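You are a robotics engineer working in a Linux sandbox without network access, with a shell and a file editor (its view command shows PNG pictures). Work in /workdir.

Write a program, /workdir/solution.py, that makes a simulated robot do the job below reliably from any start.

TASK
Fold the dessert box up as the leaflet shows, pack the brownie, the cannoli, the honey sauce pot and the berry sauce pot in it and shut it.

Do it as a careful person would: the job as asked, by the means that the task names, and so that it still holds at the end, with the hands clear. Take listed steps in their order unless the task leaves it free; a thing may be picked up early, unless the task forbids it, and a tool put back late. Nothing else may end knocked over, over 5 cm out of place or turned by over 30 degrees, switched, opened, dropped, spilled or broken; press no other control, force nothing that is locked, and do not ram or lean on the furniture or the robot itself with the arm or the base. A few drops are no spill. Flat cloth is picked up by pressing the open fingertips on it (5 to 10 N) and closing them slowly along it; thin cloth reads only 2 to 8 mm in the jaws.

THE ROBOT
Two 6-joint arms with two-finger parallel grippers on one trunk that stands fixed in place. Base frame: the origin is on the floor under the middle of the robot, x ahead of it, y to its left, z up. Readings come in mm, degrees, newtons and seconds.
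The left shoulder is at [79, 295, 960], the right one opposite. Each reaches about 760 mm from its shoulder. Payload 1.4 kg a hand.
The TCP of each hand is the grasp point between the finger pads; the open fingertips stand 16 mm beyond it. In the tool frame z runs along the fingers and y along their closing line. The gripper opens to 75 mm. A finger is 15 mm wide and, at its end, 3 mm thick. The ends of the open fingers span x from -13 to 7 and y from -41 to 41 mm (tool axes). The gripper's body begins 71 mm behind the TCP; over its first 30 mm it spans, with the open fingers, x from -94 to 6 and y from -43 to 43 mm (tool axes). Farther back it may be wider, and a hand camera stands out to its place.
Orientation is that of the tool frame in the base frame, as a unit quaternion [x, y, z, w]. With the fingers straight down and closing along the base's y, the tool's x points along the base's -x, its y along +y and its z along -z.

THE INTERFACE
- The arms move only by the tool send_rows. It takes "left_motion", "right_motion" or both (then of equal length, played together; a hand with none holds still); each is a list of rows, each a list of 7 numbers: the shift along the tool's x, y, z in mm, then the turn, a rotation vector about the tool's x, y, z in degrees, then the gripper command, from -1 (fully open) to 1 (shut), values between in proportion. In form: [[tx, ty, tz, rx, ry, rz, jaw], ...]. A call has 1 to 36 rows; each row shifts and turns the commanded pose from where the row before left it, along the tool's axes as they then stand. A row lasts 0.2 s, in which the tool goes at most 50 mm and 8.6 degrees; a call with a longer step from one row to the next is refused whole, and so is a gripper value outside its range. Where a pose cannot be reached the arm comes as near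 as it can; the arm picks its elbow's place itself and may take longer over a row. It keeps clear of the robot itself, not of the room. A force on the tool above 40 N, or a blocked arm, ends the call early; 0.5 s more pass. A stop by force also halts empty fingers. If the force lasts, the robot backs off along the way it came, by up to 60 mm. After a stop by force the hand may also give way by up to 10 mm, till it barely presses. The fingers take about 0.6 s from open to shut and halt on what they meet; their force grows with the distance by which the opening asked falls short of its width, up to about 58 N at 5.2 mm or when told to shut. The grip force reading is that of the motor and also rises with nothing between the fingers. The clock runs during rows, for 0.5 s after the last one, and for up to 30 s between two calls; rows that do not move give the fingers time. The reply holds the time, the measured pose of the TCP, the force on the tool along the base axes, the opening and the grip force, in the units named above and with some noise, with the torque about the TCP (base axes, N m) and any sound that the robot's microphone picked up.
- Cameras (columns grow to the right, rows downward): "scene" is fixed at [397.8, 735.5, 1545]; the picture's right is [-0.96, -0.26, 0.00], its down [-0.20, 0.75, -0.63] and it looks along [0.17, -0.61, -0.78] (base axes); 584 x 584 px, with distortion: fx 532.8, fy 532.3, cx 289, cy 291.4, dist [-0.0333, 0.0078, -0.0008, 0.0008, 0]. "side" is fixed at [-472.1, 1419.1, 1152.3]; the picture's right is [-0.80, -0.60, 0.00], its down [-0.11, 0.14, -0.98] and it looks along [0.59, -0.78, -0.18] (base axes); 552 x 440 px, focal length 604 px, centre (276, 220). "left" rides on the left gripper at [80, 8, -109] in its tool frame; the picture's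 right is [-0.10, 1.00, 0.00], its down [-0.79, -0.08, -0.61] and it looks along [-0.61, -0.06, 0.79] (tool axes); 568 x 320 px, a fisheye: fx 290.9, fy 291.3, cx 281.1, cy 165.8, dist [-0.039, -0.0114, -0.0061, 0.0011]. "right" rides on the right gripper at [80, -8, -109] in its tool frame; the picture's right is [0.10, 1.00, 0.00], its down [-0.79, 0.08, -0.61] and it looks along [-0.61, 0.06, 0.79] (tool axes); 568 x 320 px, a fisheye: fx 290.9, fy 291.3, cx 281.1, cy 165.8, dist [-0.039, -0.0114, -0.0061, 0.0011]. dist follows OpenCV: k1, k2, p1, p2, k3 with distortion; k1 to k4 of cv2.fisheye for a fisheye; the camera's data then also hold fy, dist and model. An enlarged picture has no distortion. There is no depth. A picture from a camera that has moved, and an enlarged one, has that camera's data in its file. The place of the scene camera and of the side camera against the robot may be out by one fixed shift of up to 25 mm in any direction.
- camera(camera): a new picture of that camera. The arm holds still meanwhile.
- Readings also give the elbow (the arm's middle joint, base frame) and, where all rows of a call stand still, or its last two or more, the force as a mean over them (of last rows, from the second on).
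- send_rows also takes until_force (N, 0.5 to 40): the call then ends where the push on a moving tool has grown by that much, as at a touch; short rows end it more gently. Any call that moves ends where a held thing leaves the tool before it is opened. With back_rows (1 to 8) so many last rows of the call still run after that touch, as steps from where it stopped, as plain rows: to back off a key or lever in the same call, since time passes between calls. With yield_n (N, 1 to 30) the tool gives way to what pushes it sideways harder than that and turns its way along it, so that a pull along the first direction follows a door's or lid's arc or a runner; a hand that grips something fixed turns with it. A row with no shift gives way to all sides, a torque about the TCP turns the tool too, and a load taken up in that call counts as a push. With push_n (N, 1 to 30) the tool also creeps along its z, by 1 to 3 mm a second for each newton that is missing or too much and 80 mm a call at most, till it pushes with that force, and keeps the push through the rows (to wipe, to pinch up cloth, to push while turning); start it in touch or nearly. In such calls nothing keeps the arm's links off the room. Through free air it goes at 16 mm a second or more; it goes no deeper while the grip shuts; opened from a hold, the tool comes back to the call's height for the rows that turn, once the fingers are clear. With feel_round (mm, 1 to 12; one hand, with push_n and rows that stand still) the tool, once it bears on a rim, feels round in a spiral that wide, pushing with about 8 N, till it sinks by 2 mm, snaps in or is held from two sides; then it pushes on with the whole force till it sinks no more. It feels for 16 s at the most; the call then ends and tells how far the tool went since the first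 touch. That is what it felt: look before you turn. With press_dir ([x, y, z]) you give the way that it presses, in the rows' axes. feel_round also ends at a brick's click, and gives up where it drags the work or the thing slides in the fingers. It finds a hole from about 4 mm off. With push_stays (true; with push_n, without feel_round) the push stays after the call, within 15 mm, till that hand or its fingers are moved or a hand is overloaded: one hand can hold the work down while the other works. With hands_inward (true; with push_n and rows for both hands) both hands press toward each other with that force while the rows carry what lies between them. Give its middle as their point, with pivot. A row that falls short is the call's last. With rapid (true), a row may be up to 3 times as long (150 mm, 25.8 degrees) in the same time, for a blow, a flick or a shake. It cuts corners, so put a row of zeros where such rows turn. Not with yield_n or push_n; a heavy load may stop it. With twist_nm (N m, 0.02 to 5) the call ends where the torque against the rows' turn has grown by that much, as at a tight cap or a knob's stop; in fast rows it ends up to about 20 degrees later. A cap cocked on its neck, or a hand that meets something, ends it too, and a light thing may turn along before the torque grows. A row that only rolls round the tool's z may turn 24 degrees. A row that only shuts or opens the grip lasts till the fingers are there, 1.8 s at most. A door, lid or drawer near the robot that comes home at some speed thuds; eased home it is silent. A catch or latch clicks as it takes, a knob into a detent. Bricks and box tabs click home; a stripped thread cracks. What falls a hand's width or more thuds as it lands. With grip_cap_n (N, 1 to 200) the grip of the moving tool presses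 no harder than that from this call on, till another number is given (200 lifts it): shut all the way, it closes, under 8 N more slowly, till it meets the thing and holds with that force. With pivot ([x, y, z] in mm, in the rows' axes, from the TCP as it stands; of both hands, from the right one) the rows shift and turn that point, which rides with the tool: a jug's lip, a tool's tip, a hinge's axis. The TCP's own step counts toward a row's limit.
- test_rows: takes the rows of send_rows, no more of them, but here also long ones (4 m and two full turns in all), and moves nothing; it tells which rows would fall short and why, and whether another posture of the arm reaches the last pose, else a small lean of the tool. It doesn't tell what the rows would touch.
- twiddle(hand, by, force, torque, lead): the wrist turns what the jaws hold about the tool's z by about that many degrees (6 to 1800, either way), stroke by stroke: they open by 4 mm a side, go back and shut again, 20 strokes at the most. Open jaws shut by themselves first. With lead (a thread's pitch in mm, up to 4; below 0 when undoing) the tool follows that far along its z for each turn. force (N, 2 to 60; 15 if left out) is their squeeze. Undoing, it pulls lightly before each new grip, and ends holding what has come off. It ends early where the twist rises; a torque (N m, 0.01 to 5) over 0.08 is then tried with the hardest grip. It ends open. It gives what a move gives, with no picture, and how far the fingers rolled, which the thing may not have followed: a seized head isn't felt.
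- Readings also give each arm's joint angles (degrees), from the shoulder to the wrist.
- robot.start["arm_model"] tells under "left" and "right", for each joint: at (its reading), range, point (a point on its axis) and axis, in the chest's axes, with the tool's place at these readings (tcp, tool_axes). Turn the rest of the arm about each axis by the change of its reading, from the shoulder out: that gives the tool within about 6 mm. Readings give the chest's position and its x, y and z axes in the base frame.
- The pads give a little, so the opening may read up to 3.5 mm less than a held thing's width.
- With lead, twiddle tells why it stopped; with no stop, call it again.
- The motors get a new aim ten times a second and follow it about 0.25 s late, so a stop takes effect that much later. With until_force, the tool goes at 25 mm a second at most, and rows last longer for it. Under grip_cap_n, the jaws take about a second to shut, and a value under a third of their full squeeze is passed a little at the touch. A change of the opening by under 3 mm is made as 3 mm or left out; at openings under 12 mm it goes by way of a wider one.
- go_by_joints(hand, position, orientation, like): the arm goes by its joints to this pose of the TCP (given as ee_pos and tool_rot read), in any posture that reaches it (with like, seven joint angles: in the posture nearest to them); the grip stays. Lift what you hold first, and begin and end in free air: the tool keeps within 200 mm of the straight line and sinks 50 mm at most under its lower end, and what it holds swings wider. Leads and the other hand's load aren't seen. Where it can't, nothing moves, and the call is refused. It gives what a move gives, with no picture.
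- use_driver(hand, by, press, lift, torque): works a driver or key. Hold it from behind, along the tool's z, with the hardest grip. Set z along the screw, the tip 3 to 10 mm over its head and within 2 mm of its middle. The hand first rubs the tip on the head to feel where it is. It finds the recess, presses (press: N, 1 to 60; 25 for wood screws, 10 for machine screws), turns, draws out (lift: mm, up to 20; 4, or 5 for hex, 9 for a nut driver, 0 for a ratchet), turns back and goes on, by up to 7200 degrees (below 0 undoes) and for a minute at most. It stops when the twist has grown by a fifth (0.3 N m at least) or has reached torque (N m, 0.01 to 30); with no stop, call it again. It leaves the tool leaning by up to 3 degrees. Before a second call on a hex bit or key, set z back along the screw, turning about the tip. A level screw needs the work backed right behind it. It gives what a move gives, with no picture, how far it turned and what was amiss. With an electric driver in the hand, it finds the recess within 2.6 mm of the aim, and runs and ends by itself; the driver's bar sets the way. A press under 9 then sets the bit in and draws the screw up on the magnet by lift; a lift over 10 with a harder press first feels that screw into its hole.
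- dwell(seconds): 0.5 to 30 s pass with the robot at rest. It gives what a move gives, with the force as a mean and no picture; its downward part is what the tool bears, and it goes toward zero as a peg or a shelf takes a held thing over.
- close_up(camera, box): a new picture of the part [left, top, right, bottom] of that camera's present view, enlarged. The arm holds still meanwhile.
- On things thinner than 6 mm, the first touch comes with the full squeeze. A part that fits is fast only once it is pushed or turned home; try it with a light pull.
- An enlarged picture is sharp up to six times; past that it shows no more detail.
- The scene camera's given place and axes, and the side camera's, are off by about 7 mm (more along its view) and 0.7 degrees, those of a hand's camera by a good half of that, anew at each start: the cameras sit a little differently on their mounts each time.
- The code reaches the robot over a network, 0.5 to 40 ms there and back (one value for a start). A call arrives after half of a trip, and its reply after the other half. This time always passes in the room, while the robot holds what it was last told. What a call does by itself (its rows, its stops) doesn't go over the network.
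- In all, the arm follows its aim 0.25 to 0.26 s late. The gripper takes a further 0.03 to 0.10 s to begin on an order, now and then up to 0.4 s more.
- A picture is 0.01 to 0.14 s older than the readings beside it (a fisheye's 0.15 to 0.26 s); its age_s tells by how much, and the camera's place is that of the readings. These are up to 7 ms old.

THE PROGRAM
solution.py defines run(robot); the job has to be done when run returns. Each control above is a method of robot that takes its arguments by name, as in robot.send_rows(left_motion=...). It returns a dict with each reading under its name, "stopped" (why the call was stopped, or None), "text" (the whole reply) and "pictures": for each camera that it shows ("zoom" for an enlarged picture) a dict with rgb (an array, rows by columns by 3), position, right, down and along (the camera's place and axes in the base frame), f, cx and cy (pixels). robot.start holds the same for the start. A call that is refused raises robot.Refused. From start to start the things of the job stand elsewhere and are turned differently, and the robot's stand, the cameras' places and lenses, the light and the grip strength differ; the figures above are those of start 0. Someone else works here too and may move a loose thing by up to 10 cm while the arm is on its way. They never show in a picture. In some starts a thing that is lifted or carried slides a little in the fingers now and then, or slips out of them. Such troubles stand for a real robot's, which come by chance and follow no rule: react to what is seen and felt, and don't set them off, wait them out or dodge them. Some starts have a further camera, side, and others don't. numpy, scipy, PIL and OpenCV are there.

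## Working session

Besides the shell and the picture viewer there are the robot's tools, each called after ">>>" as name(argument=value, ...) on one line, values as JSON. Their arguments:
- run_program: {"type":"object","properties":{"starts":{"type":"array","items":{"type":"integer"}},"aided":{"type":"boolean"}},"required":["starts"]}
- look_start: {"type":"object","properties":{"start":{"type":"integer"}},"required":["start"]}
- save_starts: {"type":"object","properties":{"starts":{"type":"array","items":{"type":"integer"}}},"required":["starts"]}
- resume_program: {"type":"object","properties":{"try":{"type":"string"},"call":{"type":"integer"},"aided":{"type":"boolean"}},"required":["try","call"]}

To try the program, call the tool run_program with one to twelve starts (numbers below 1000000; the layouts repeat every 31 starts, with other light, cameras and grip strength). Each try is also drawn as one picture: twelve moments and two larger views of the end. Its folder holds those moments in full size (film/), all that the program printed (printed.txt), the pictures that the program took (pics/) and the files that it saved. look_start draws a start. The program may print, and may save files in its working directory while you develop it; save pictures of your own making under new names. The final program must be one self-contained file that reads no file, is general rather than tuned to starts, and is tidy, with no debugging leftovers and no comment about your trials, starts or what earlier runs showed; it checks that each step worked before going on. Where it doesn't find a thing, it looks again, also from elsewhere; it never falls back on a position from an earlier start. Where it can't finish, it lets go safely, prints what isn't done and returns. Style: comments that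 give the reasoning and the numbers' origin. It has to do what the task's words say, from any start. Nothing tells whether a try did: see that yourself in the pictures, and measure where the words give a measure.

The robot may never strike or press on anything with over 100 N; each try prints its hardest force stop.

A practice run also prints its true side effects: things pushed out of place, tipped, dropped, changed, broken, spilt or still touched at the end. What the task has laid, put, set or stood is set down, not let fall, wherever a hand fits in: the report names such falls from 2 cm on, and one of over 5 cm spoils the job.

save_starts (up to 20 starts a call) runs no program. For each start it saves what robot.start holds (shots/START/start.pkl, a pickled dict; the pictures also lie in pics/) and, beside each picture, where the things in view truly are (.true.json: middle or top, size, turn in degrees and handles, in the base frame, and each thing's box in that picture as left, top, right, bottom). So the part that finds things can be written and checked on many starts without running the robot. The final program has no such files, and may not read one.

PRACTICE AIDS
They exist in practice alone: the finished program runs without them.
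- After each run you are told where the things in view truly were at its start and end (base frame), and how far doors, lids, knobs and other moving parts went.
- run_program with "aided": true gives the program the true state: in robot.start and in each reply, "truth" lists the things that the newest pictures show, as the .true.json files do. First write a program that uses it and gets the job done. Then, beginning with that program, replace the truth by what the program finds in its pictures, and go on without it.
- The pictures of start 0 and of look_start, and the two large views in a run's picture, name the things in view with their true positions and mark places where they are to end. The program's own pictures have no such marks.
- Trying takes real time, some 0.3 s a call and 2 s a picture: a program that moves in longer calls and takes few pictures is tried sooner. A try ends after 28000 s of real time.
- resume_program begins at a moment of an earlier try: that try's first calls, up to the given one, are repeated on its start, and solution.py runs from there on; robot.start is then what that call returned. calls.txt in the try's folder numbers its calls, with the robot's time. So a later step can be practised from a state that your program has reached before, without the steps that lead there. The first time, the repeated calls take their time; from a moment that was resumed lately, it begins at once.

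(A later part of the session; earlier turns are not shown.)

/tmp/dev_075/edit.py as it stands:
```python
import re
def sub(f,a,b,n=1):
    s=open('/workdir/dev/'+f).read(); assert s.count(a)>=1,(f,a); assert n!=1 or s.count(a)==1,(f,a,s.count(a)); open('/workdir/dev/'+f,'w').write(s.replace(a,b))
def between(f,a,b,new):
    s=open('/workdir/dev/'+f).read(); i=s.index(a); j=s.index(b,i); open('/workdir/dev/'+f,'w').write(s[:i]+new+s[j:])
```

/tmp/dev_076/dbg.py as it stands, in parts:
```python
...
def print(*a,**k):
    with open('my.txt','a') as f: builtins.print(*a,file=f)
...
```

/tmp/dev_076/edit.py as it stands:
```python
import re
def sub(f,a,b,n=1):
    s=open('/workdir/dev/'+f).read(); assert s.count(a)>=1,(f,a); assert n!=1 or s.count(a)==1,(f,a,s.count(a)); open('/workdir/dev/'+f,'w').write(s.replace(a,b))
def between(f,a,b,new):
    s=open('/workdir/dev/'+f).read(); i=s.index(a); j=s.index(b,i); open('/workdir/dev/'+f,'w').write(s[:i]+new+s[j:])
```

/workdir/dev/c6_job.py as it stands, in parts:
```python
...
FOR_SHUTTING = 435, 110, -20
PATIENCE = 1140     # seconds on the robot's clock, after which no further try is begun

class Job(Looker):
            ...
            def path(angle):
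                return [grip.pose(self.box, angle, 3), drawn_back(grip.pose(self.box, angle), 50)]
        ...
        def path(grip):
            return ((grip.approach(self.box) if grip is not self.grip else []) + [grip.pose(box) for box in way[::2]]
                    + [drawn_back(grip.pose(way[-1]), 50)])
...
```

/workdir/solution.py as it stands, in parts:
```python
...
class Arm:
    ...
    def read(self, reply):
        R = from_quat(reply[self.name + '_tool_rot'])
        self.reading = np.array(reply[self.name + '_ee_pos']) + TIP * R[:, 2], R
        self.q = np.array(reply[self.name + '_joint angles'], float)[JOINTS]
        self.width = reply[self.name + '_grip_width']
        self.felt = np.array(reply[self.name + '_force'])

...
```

View /workdir/runs/077_start184/film.png

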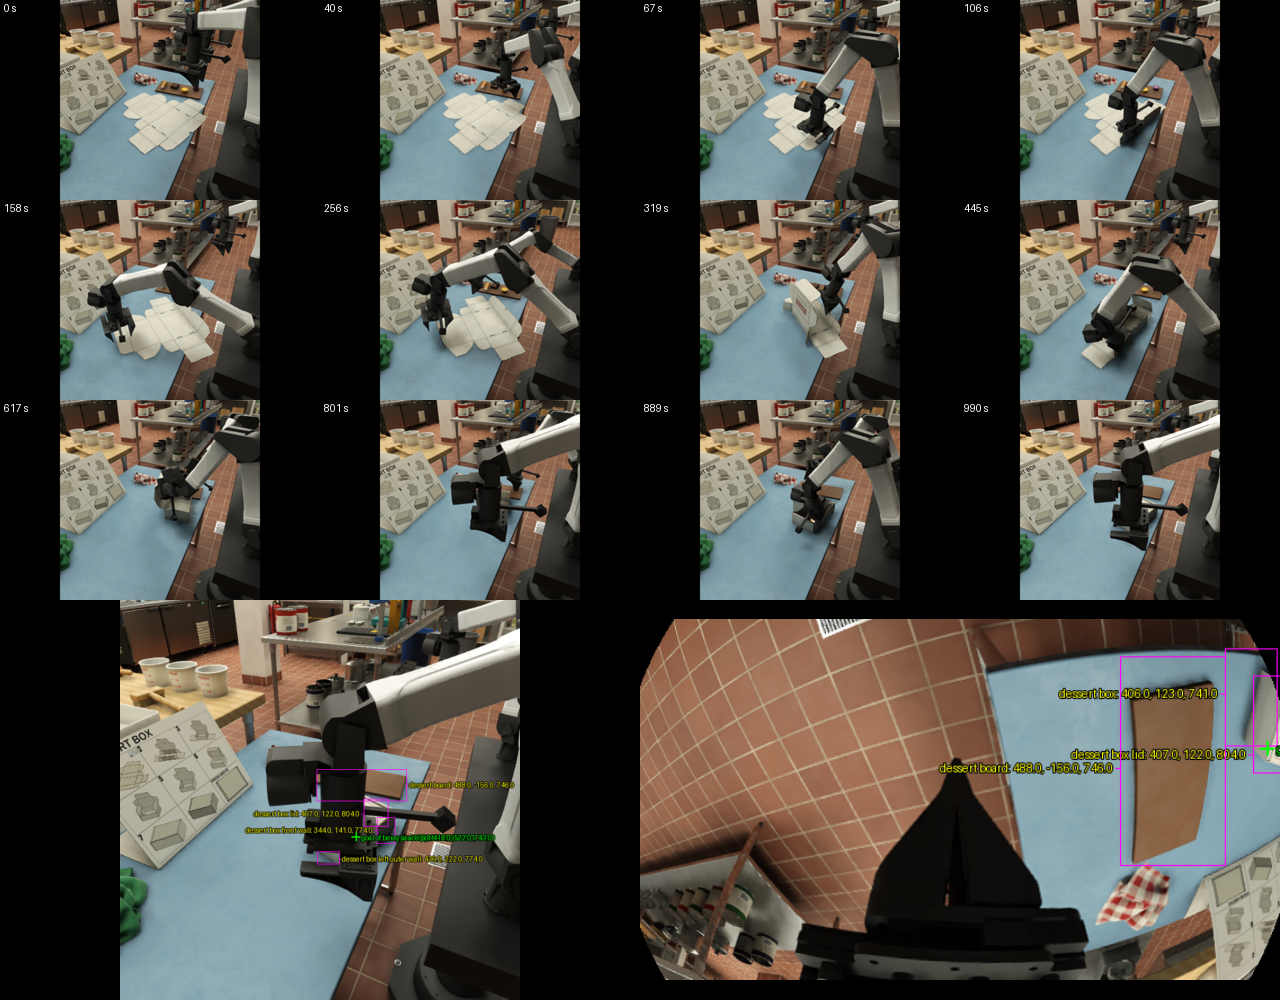

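```bash
cd /workdir; sed -n 398,436p runs/077_start184/calls.txt | tr '\n' ';'; echo; cat > /tmp/sheet.py <<'E'
import cv2, numpy as np, glob, re, json
def cell(f,t,w=420,h=330):
    im=cv2.imread(f); s=min(w/im.shape[1],h/im.shape[0]); im=cv2.resize(im,None,fx=s,fy=s,interpolation=cv2.INTER_AREA if s<1 else cv2.INTER_CUBIC)
    im=np.pad(im,((0,h-im.shape[0]),(0,w-im.shape[1]),(0,0))); cv2.putText(im,t,(5,20),0,0.6,(0,255,255),2); return im
c=[cell(f'runs/077_start184/pics/{n}_right.png',str(n),800,450) for n in (403,406,421,425,429,431)]
cv2.imwrite('/tmp/s.png',np.vstack([np.hstack(c[i:i+2]) for i in (0,2,4)]))
c=[]
for s in range(178,190):
    f=sorted(glob.glob(f'runs/077_start{s}/pics/*_zoom.png'))[-1]; c.append(cell(f,f'{s} {f[-12:-9]}',400,300))
cv2.imwrite('/tmp/e.png',np.vstack([np.hstack(c[i:i+4]) for i in (0,4,8)]))
E
python3 /tmp/sheet.py; cat runs/077_start184/pics/406_right.json | head -c 900; sed -n '/def spot/,/^$/p;/def find(/,$p' dev/c5_see.py | head -70; sed -n '/^def ware_colours/,$p' dev/c4_wares.py
```

```text
398 742.1 s send_rows;399 743.0 s send_rows;400 743.7 s send_rows;401 745.2 s send_rows;402 746.9 s send_rows;403 749.0 s send_rows;404 749.0 s close_up;405 749.2 s close_up;406 754.0 s send_rows;407 754.9 s send_rows;408 754.9 s camera;409 756.7 s send_rows;410 756.7 s camera;411 758.0 s send_rows;412 758.8 s send_rows;413 760.1 s send_rows;414 760.9 s send_rows;415 765.2 s send_rows;416 767.1 s send_rows;417 770.7 s send_rows;418 771.5 s send_rows;419 772.2 s send_rows;420 772.9 s send_rows;421 774.5 s send_rows;422 776.2 s send_rows;423 776.9 s send_rows;424 777.6 s send_rows;425 778.3 s send_rows;426 779.7 s send_rows;427 781.4 s send_rows;428 783.5 s send_rows;429 783.5 s close_up;430 783.6 s close_up;431 787.9 s send_rows;432 788.9 s send_rows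;433 788.9 s camera;434 790.6 s send_rows;435 790.6 s camera;436 791.9 s send_rows;
{"position": [570.5, -279.9, 865.4], "right": [-0.8543, -0.3197, -0.4099], "down": [-0.5092, 0.3555, 0.7838], "along": [-0.1049, 0.8783, -0.4664], "f": 290.9, "cx": 281.1, "cy": 165.8, "fy": 291.3, "dist": [-0.039, -0.0114, -0.0061, 0.0011], "model": "fisheye", "age_s": 0.179}    def spot(self, name, view, middle, reach, least, taken=()):
        """Note where this thing shows in a picture, with at least that share of its usual likeness."""
        score, foot, heading = find_ware(view, self.parting[view.name], name, middle, reach, taken)
        score = score and score / WARES[name].likeness * (self.box.distance(foot[None], ['floor'])[0] > 15)
        if score > least:
            self.wares[name] = foot, heading
            return True
        self.hints += [foot] if score > 0.65 else []

    def find(self, names):
        """Find these things in the right arm's reach: by the scene camera, then by looking round with
        that hand. It looks first at faint likenesses, as part of a thing may have been hidden."""
        arm, area = self.right, np.array([470, -200, TABLE])
        for side in self.arms:
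            self.park(side)
        view = self.enlarged('scene', area, 330) if 'scene' in self.mounts else None
        found, tried, self.hints = set(), [], []

        def apart(places, others):
            return [p for p in places if all(np.linalg.norm(p - other) > 35 for other in others)]
        for count in range(12):
            for name in reversed(WARES) if view else ():
                # Only the honey pot looks much like the cannoli. Each further try earns some benefit of doubt.
                alone = name == 'cannoli' and 'honey sauce pot' not in names - found
                least = (max(0.95 - 0.04 * count, 0.84) if alone else 1) - 0.04 * len(self.places)
                if name in names - found and self.spot(name, view, area, 330, least, [self.wares[other][0] for other in found]):
                    found.add(name)
            if found == names:
                return
            places = [np.mean([foot for foot, _ in self.wares.values()] or [area], 0)]
            places += apart(self.hints, [self.wares[name][0] for name in found])
            places += [area + (*v, 0) for v in ((0, 0), (150, 0), (0, 160), (0, -160), (-110, 0), (150, -130))]
            places = apart(places, tried)
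            if places:
                tried.append(places[0])
            view = places and self.watch(arm, places[0], 330, (0, 30, -30)[len(self.places) % 3], 62)
        raise Failed('not in sight: ' + ', '.join(names - found))
def ware_colours(name, colour, parting):
    """How well each spot of a map suits this thing (0 to 1), and how well the ground round it: the
    brown board or the table. Colours count against the board's, which takes out the camera's cast.
    The pots' lids may glare nearly white; the brownie differs from the board only by its sugar."""
    level = np.log(colour + 5, dtype=np.float32)
    warm = parting - tint(colour)
    board = (warm > 0.4) & (warm < 1.3) & (np.abs(level @ [0.5, -1, 0.5] - 0.03) < 0.13) & (colour[..., 1] > 25)
    around = cv2.blur(np.dstack([level, np.ones_like(level[..., 0])]) * board[..., None], (81, 81))
    red, green, blue = np.moveaxis(level - around[..., :3] / (around[..., 3:] + 1e-6), -1, 0)
    purple = (red + blue) / 2 - green
    if name == 'brownie':
        grain = np.sqrt(np.abs(cv2.cornerMinEigenVal(cv2.GaussianBlur(colour[..., 1], (0, 0), 0.8), 5)))
        suits = ramp(grain / np.percentile(np.r_[grain[board], 99], 35), 1.8, 3.5) * ramp(warm, 0.15, 0.3) * ramp(-np.abs(purple), -0.2, -0.1)
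        suits *= ramp(-green, -0.6, -0.4) * ramp(green, -0.9, -0.6) * ramp(blue - green, -0.2, -0.08)
    elif name == 'berry sauce pot':
        suits = ramp(purple, -0.06, 0) * ramp(-warm, -0.45, -0.3) * np.maximum(ramp(green, 0.2, 0.4), ramp(purple, 0.1, 0.2))
    else:
        suits = np.maximum(ramp(green, 0.2, 0.4) * ramp(warm, 0.15, 0.3), ramp(green - blue, 0.12, 0.3)) * ramp(-purple, -0.08, 0)
    return np.float32(suits), np.float32((board | sort_colours(colour, parting)[0]) * (1 - suits))


def find_ware(view, parting, name, middle, reach, taken=(), headings=range(0, 180, 10)):
    """Where within reach of a point, and apart from the places `taken`, the thing's top is best filled
    by its looks and has bare ground round it. Gives how well (0 to 1), its foot, and the heading of
    its long side."""
    ware, cell, best = WARES[name], 1 if reach < 20 else 2, (0, None, None)
    rise = ware.height / 2 if name == 'cannoli' else ware.height
    line = np.arange(-reach - 60, reach + 61, cell)
    grid = np.stack(np.broadcast_arrays(middle[0] + line[:, None], middle[1] + line, TABLE + BOARD + rise), -1)
    suits, ground = ware_colours(name, from_above(view, grid), parting)
    for place in taken:
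        suits *= np.linalg.norm((grid - place)[..., :2], axis=-1) > 24
    slant = (view.p - middle)[:2] / (view.p[2] - grid[0, 0, 2])        # the foot shows shifted towards the camera

    def filled(points):
        shape = np.zeros((2 * (70 // cell) + 1,) * 2, np.uint8)
        return cv2.fillConvexPoly(shape, cv2.convexHull(np.int32((points[:, ::-1] / cell + 70 // cell) * 16)), 1, shift=4)
    for heading in [0] if 'pot' in name else headings:
        if 'pot' in name:
            top = ware.width / 2 * np.array([(cos(a), sin(a)) for a in range(0, 360, 15)])
        else:
            top = np.array(list(product((-0.5, 0.5), repeat=2))) * (ware.length, ware.width) @ rot(Z, heading)[:2, :2].T
        whole = filled(np.vstack([top, 0.9 * top + (2 * rise - ware.height + 3) * slant]))
        ring = cv2.dilate(whole, cv2.getStructuringElement(cv2.MORPH_ELLIPSE, (16 // cell + 1,) * 2)) - whole
        inner = slice(60 // cell, -60 // cell)
        fit = np.prod([cv2.filter2D(v, -1, np.float32(k / k.sum()))[inner, inner] for v, k in ((suits, filled(top)), (ground, ring))], 0)
        if fit.max() > best[0]:
            best = fit.max(), grid[inner, inner].reshape(-1, 3)[fit.argmax()] - rise * Z, heading
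    score, foot, heading = best
    if score and cell > 1:
        return find_ware(view, parting, name, foot, 10, taken, heading + np.arange(-10, 11, 2))
    if score:       # a thing that has slipped may stand on the table itself
        circle = foot + 40 * np.array([(cos(a), sin(a), 0) for a in range(0, 360, 15)])
        if sort_colours(from_above(view, circle[None]), parting)[0].mean() > 0.6:
            foot = foot - BOARD * np.r_[slant, 1]
    return score, foot, heading
```

View /tmp/s.png

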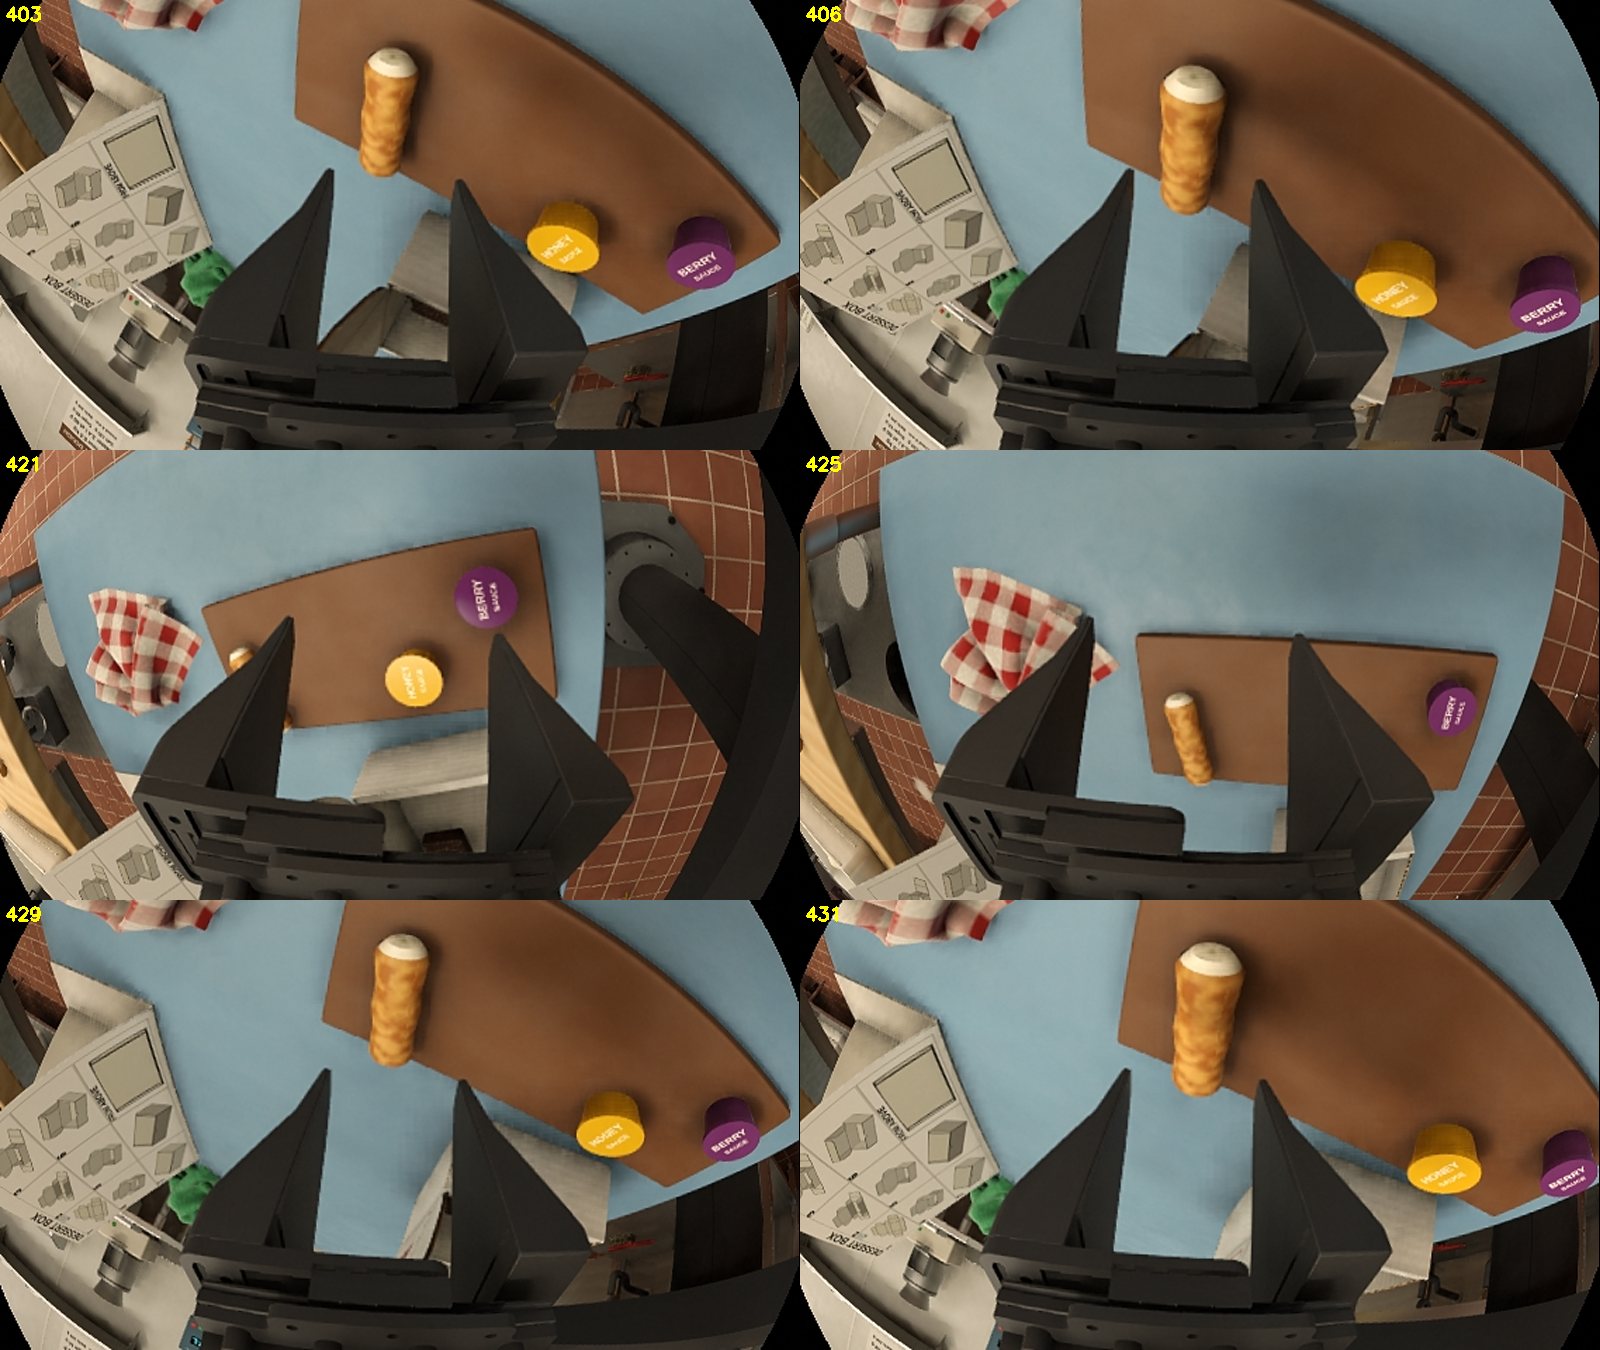

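View /tmp/e.png

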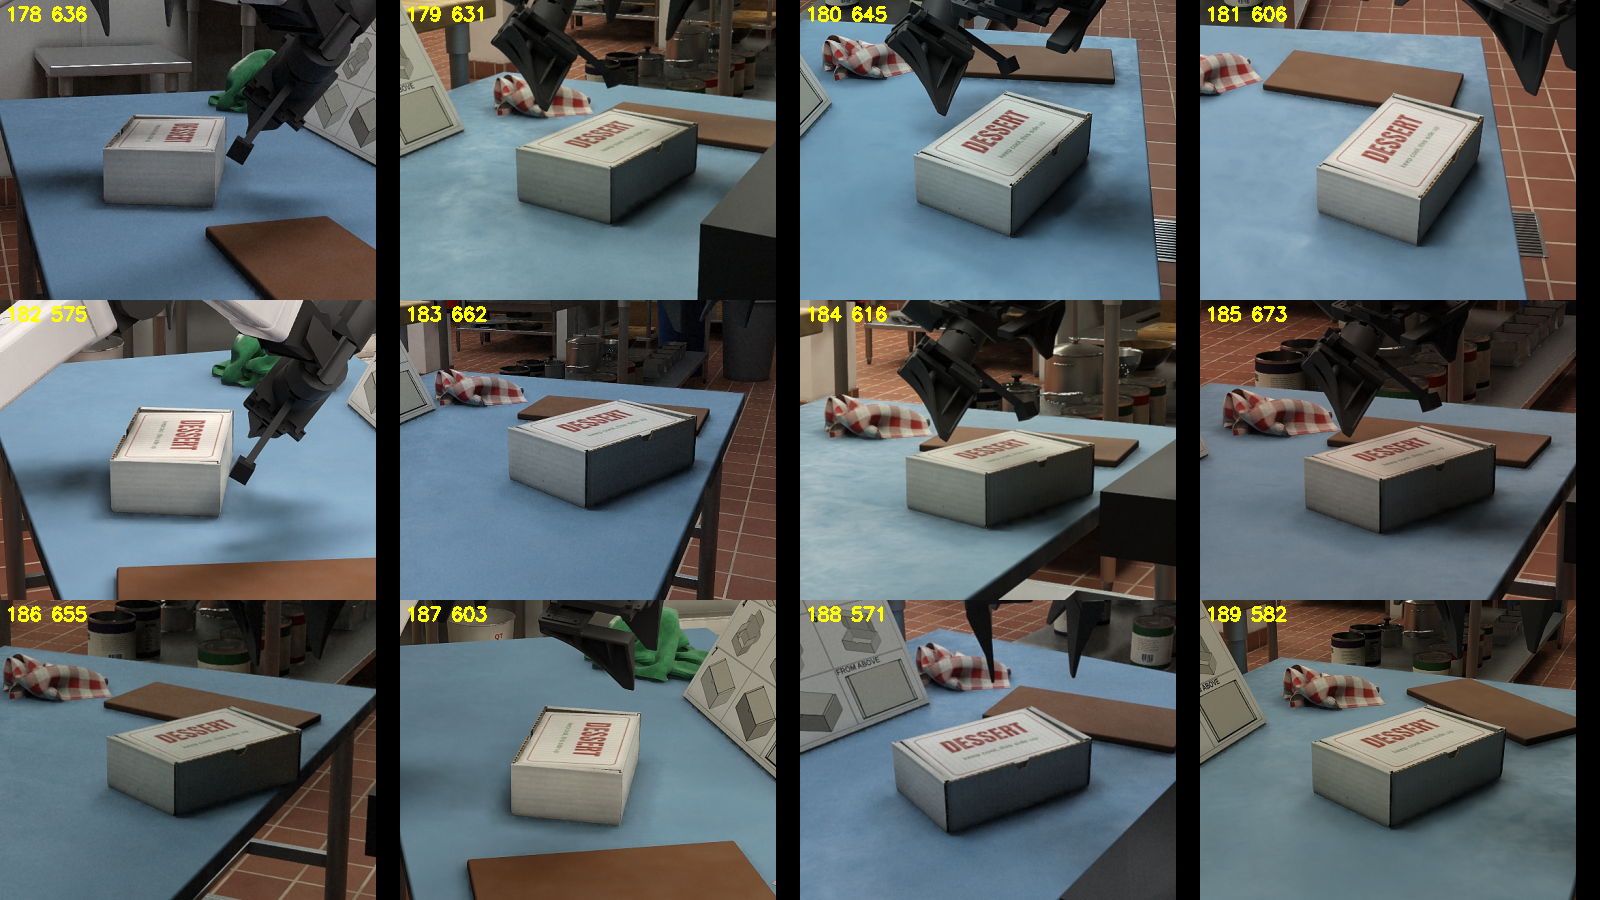

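```bash
cd /workdir; python3 - <<'E'
exec(open('/workdir/dev/edit.py').read())
sub('c6_job.py',"PATIENCE = 1140     # seconds on the robot's clock, after which no further try is begun","PATIENCE = 2700     # seconds, nearly thrice what the job takes; after that no further try is begun")
E
./mk.sh final; diff solution.py runs/077_start189/solution.py; sed -n 1,32p solution.py; grep -n -i -E "#.*(\brun\b|\bruns\b|start [0-9]|layout|earlier|practice|aided|todo)|pickle|open\(|imwrite|truth|environ" solution.py; python3 - <<'E'
import ast,re
src=open('/workdir/solution.py').read(); t=ast.parse(src)
names=[n.name for n in ast.walk(t) if isinstance(n,(ast.FunctionDef,ast.ClassDef))]+[x.id for n in t.body if isinstance(n,ast.Assign) for x in ast.walk(n.targets[0]) if isinstance(x,ast.Name)]+[(a.asname or a.name) for n in t.body if isinstance(n,(ast.Import,ast.ImportFrom)) for a in n.names]
print('used once:',[n for n in set(names) if len(re.findall(r'\b%s\b'%n,src))<2])
E
cd /tmp && python3 -c "
import sys; sys.path.insert(0,'/workdir'); import solution; print(solution.PATIENCE, callable(solution.run))"
```

```text
1777c1777
< PATIENCE = 2700     # seconds, nearly thrice what the job takes; after that no further try is begun
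---
> PATIENCE = 1140     # seconds on the robot's clock, after which no further try is begun
"""Fold the dessert box, pack it and shut it.

Lengths are in mm, angles in degrees and forces in N. The arms are soft and their readings some
degrees off, so they are first calibrated against the flat blank, and forces are made by aiming
beyond the goal. The box is too light to stay put: one hand holds it while the other folds, and
it is slid to wherever both reach best. After each fold, a model of the box is fitted to the
pictures, and a fold that has not taken is made again.
"""
import re
from collections import namedtuple
from functools import partial
from itertools import product

import cv2
import numpy as np
from scipy.ndimage import map_coordinates
from scipy.optimize import least_squares
from scipy.sparse.csgraph import dijkstra
from scipy.spatial.distance import cdist

X, Y, Z = np.eye(3)
SIDES = {'left': 1, 'right': -1}
TABLE = 740.0      # height of the table top; the hands are calibrated against what lies on it
CARD = 2.8         # thickness of the board


class Failed(Exception):
    """A step could not be brought to its end."""


# ---------------------------------------------------------------- geometry

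1044:        # from the earlier tries at the present step, cost more.
used once: ['__repr__', '__call__']
2700 True
```

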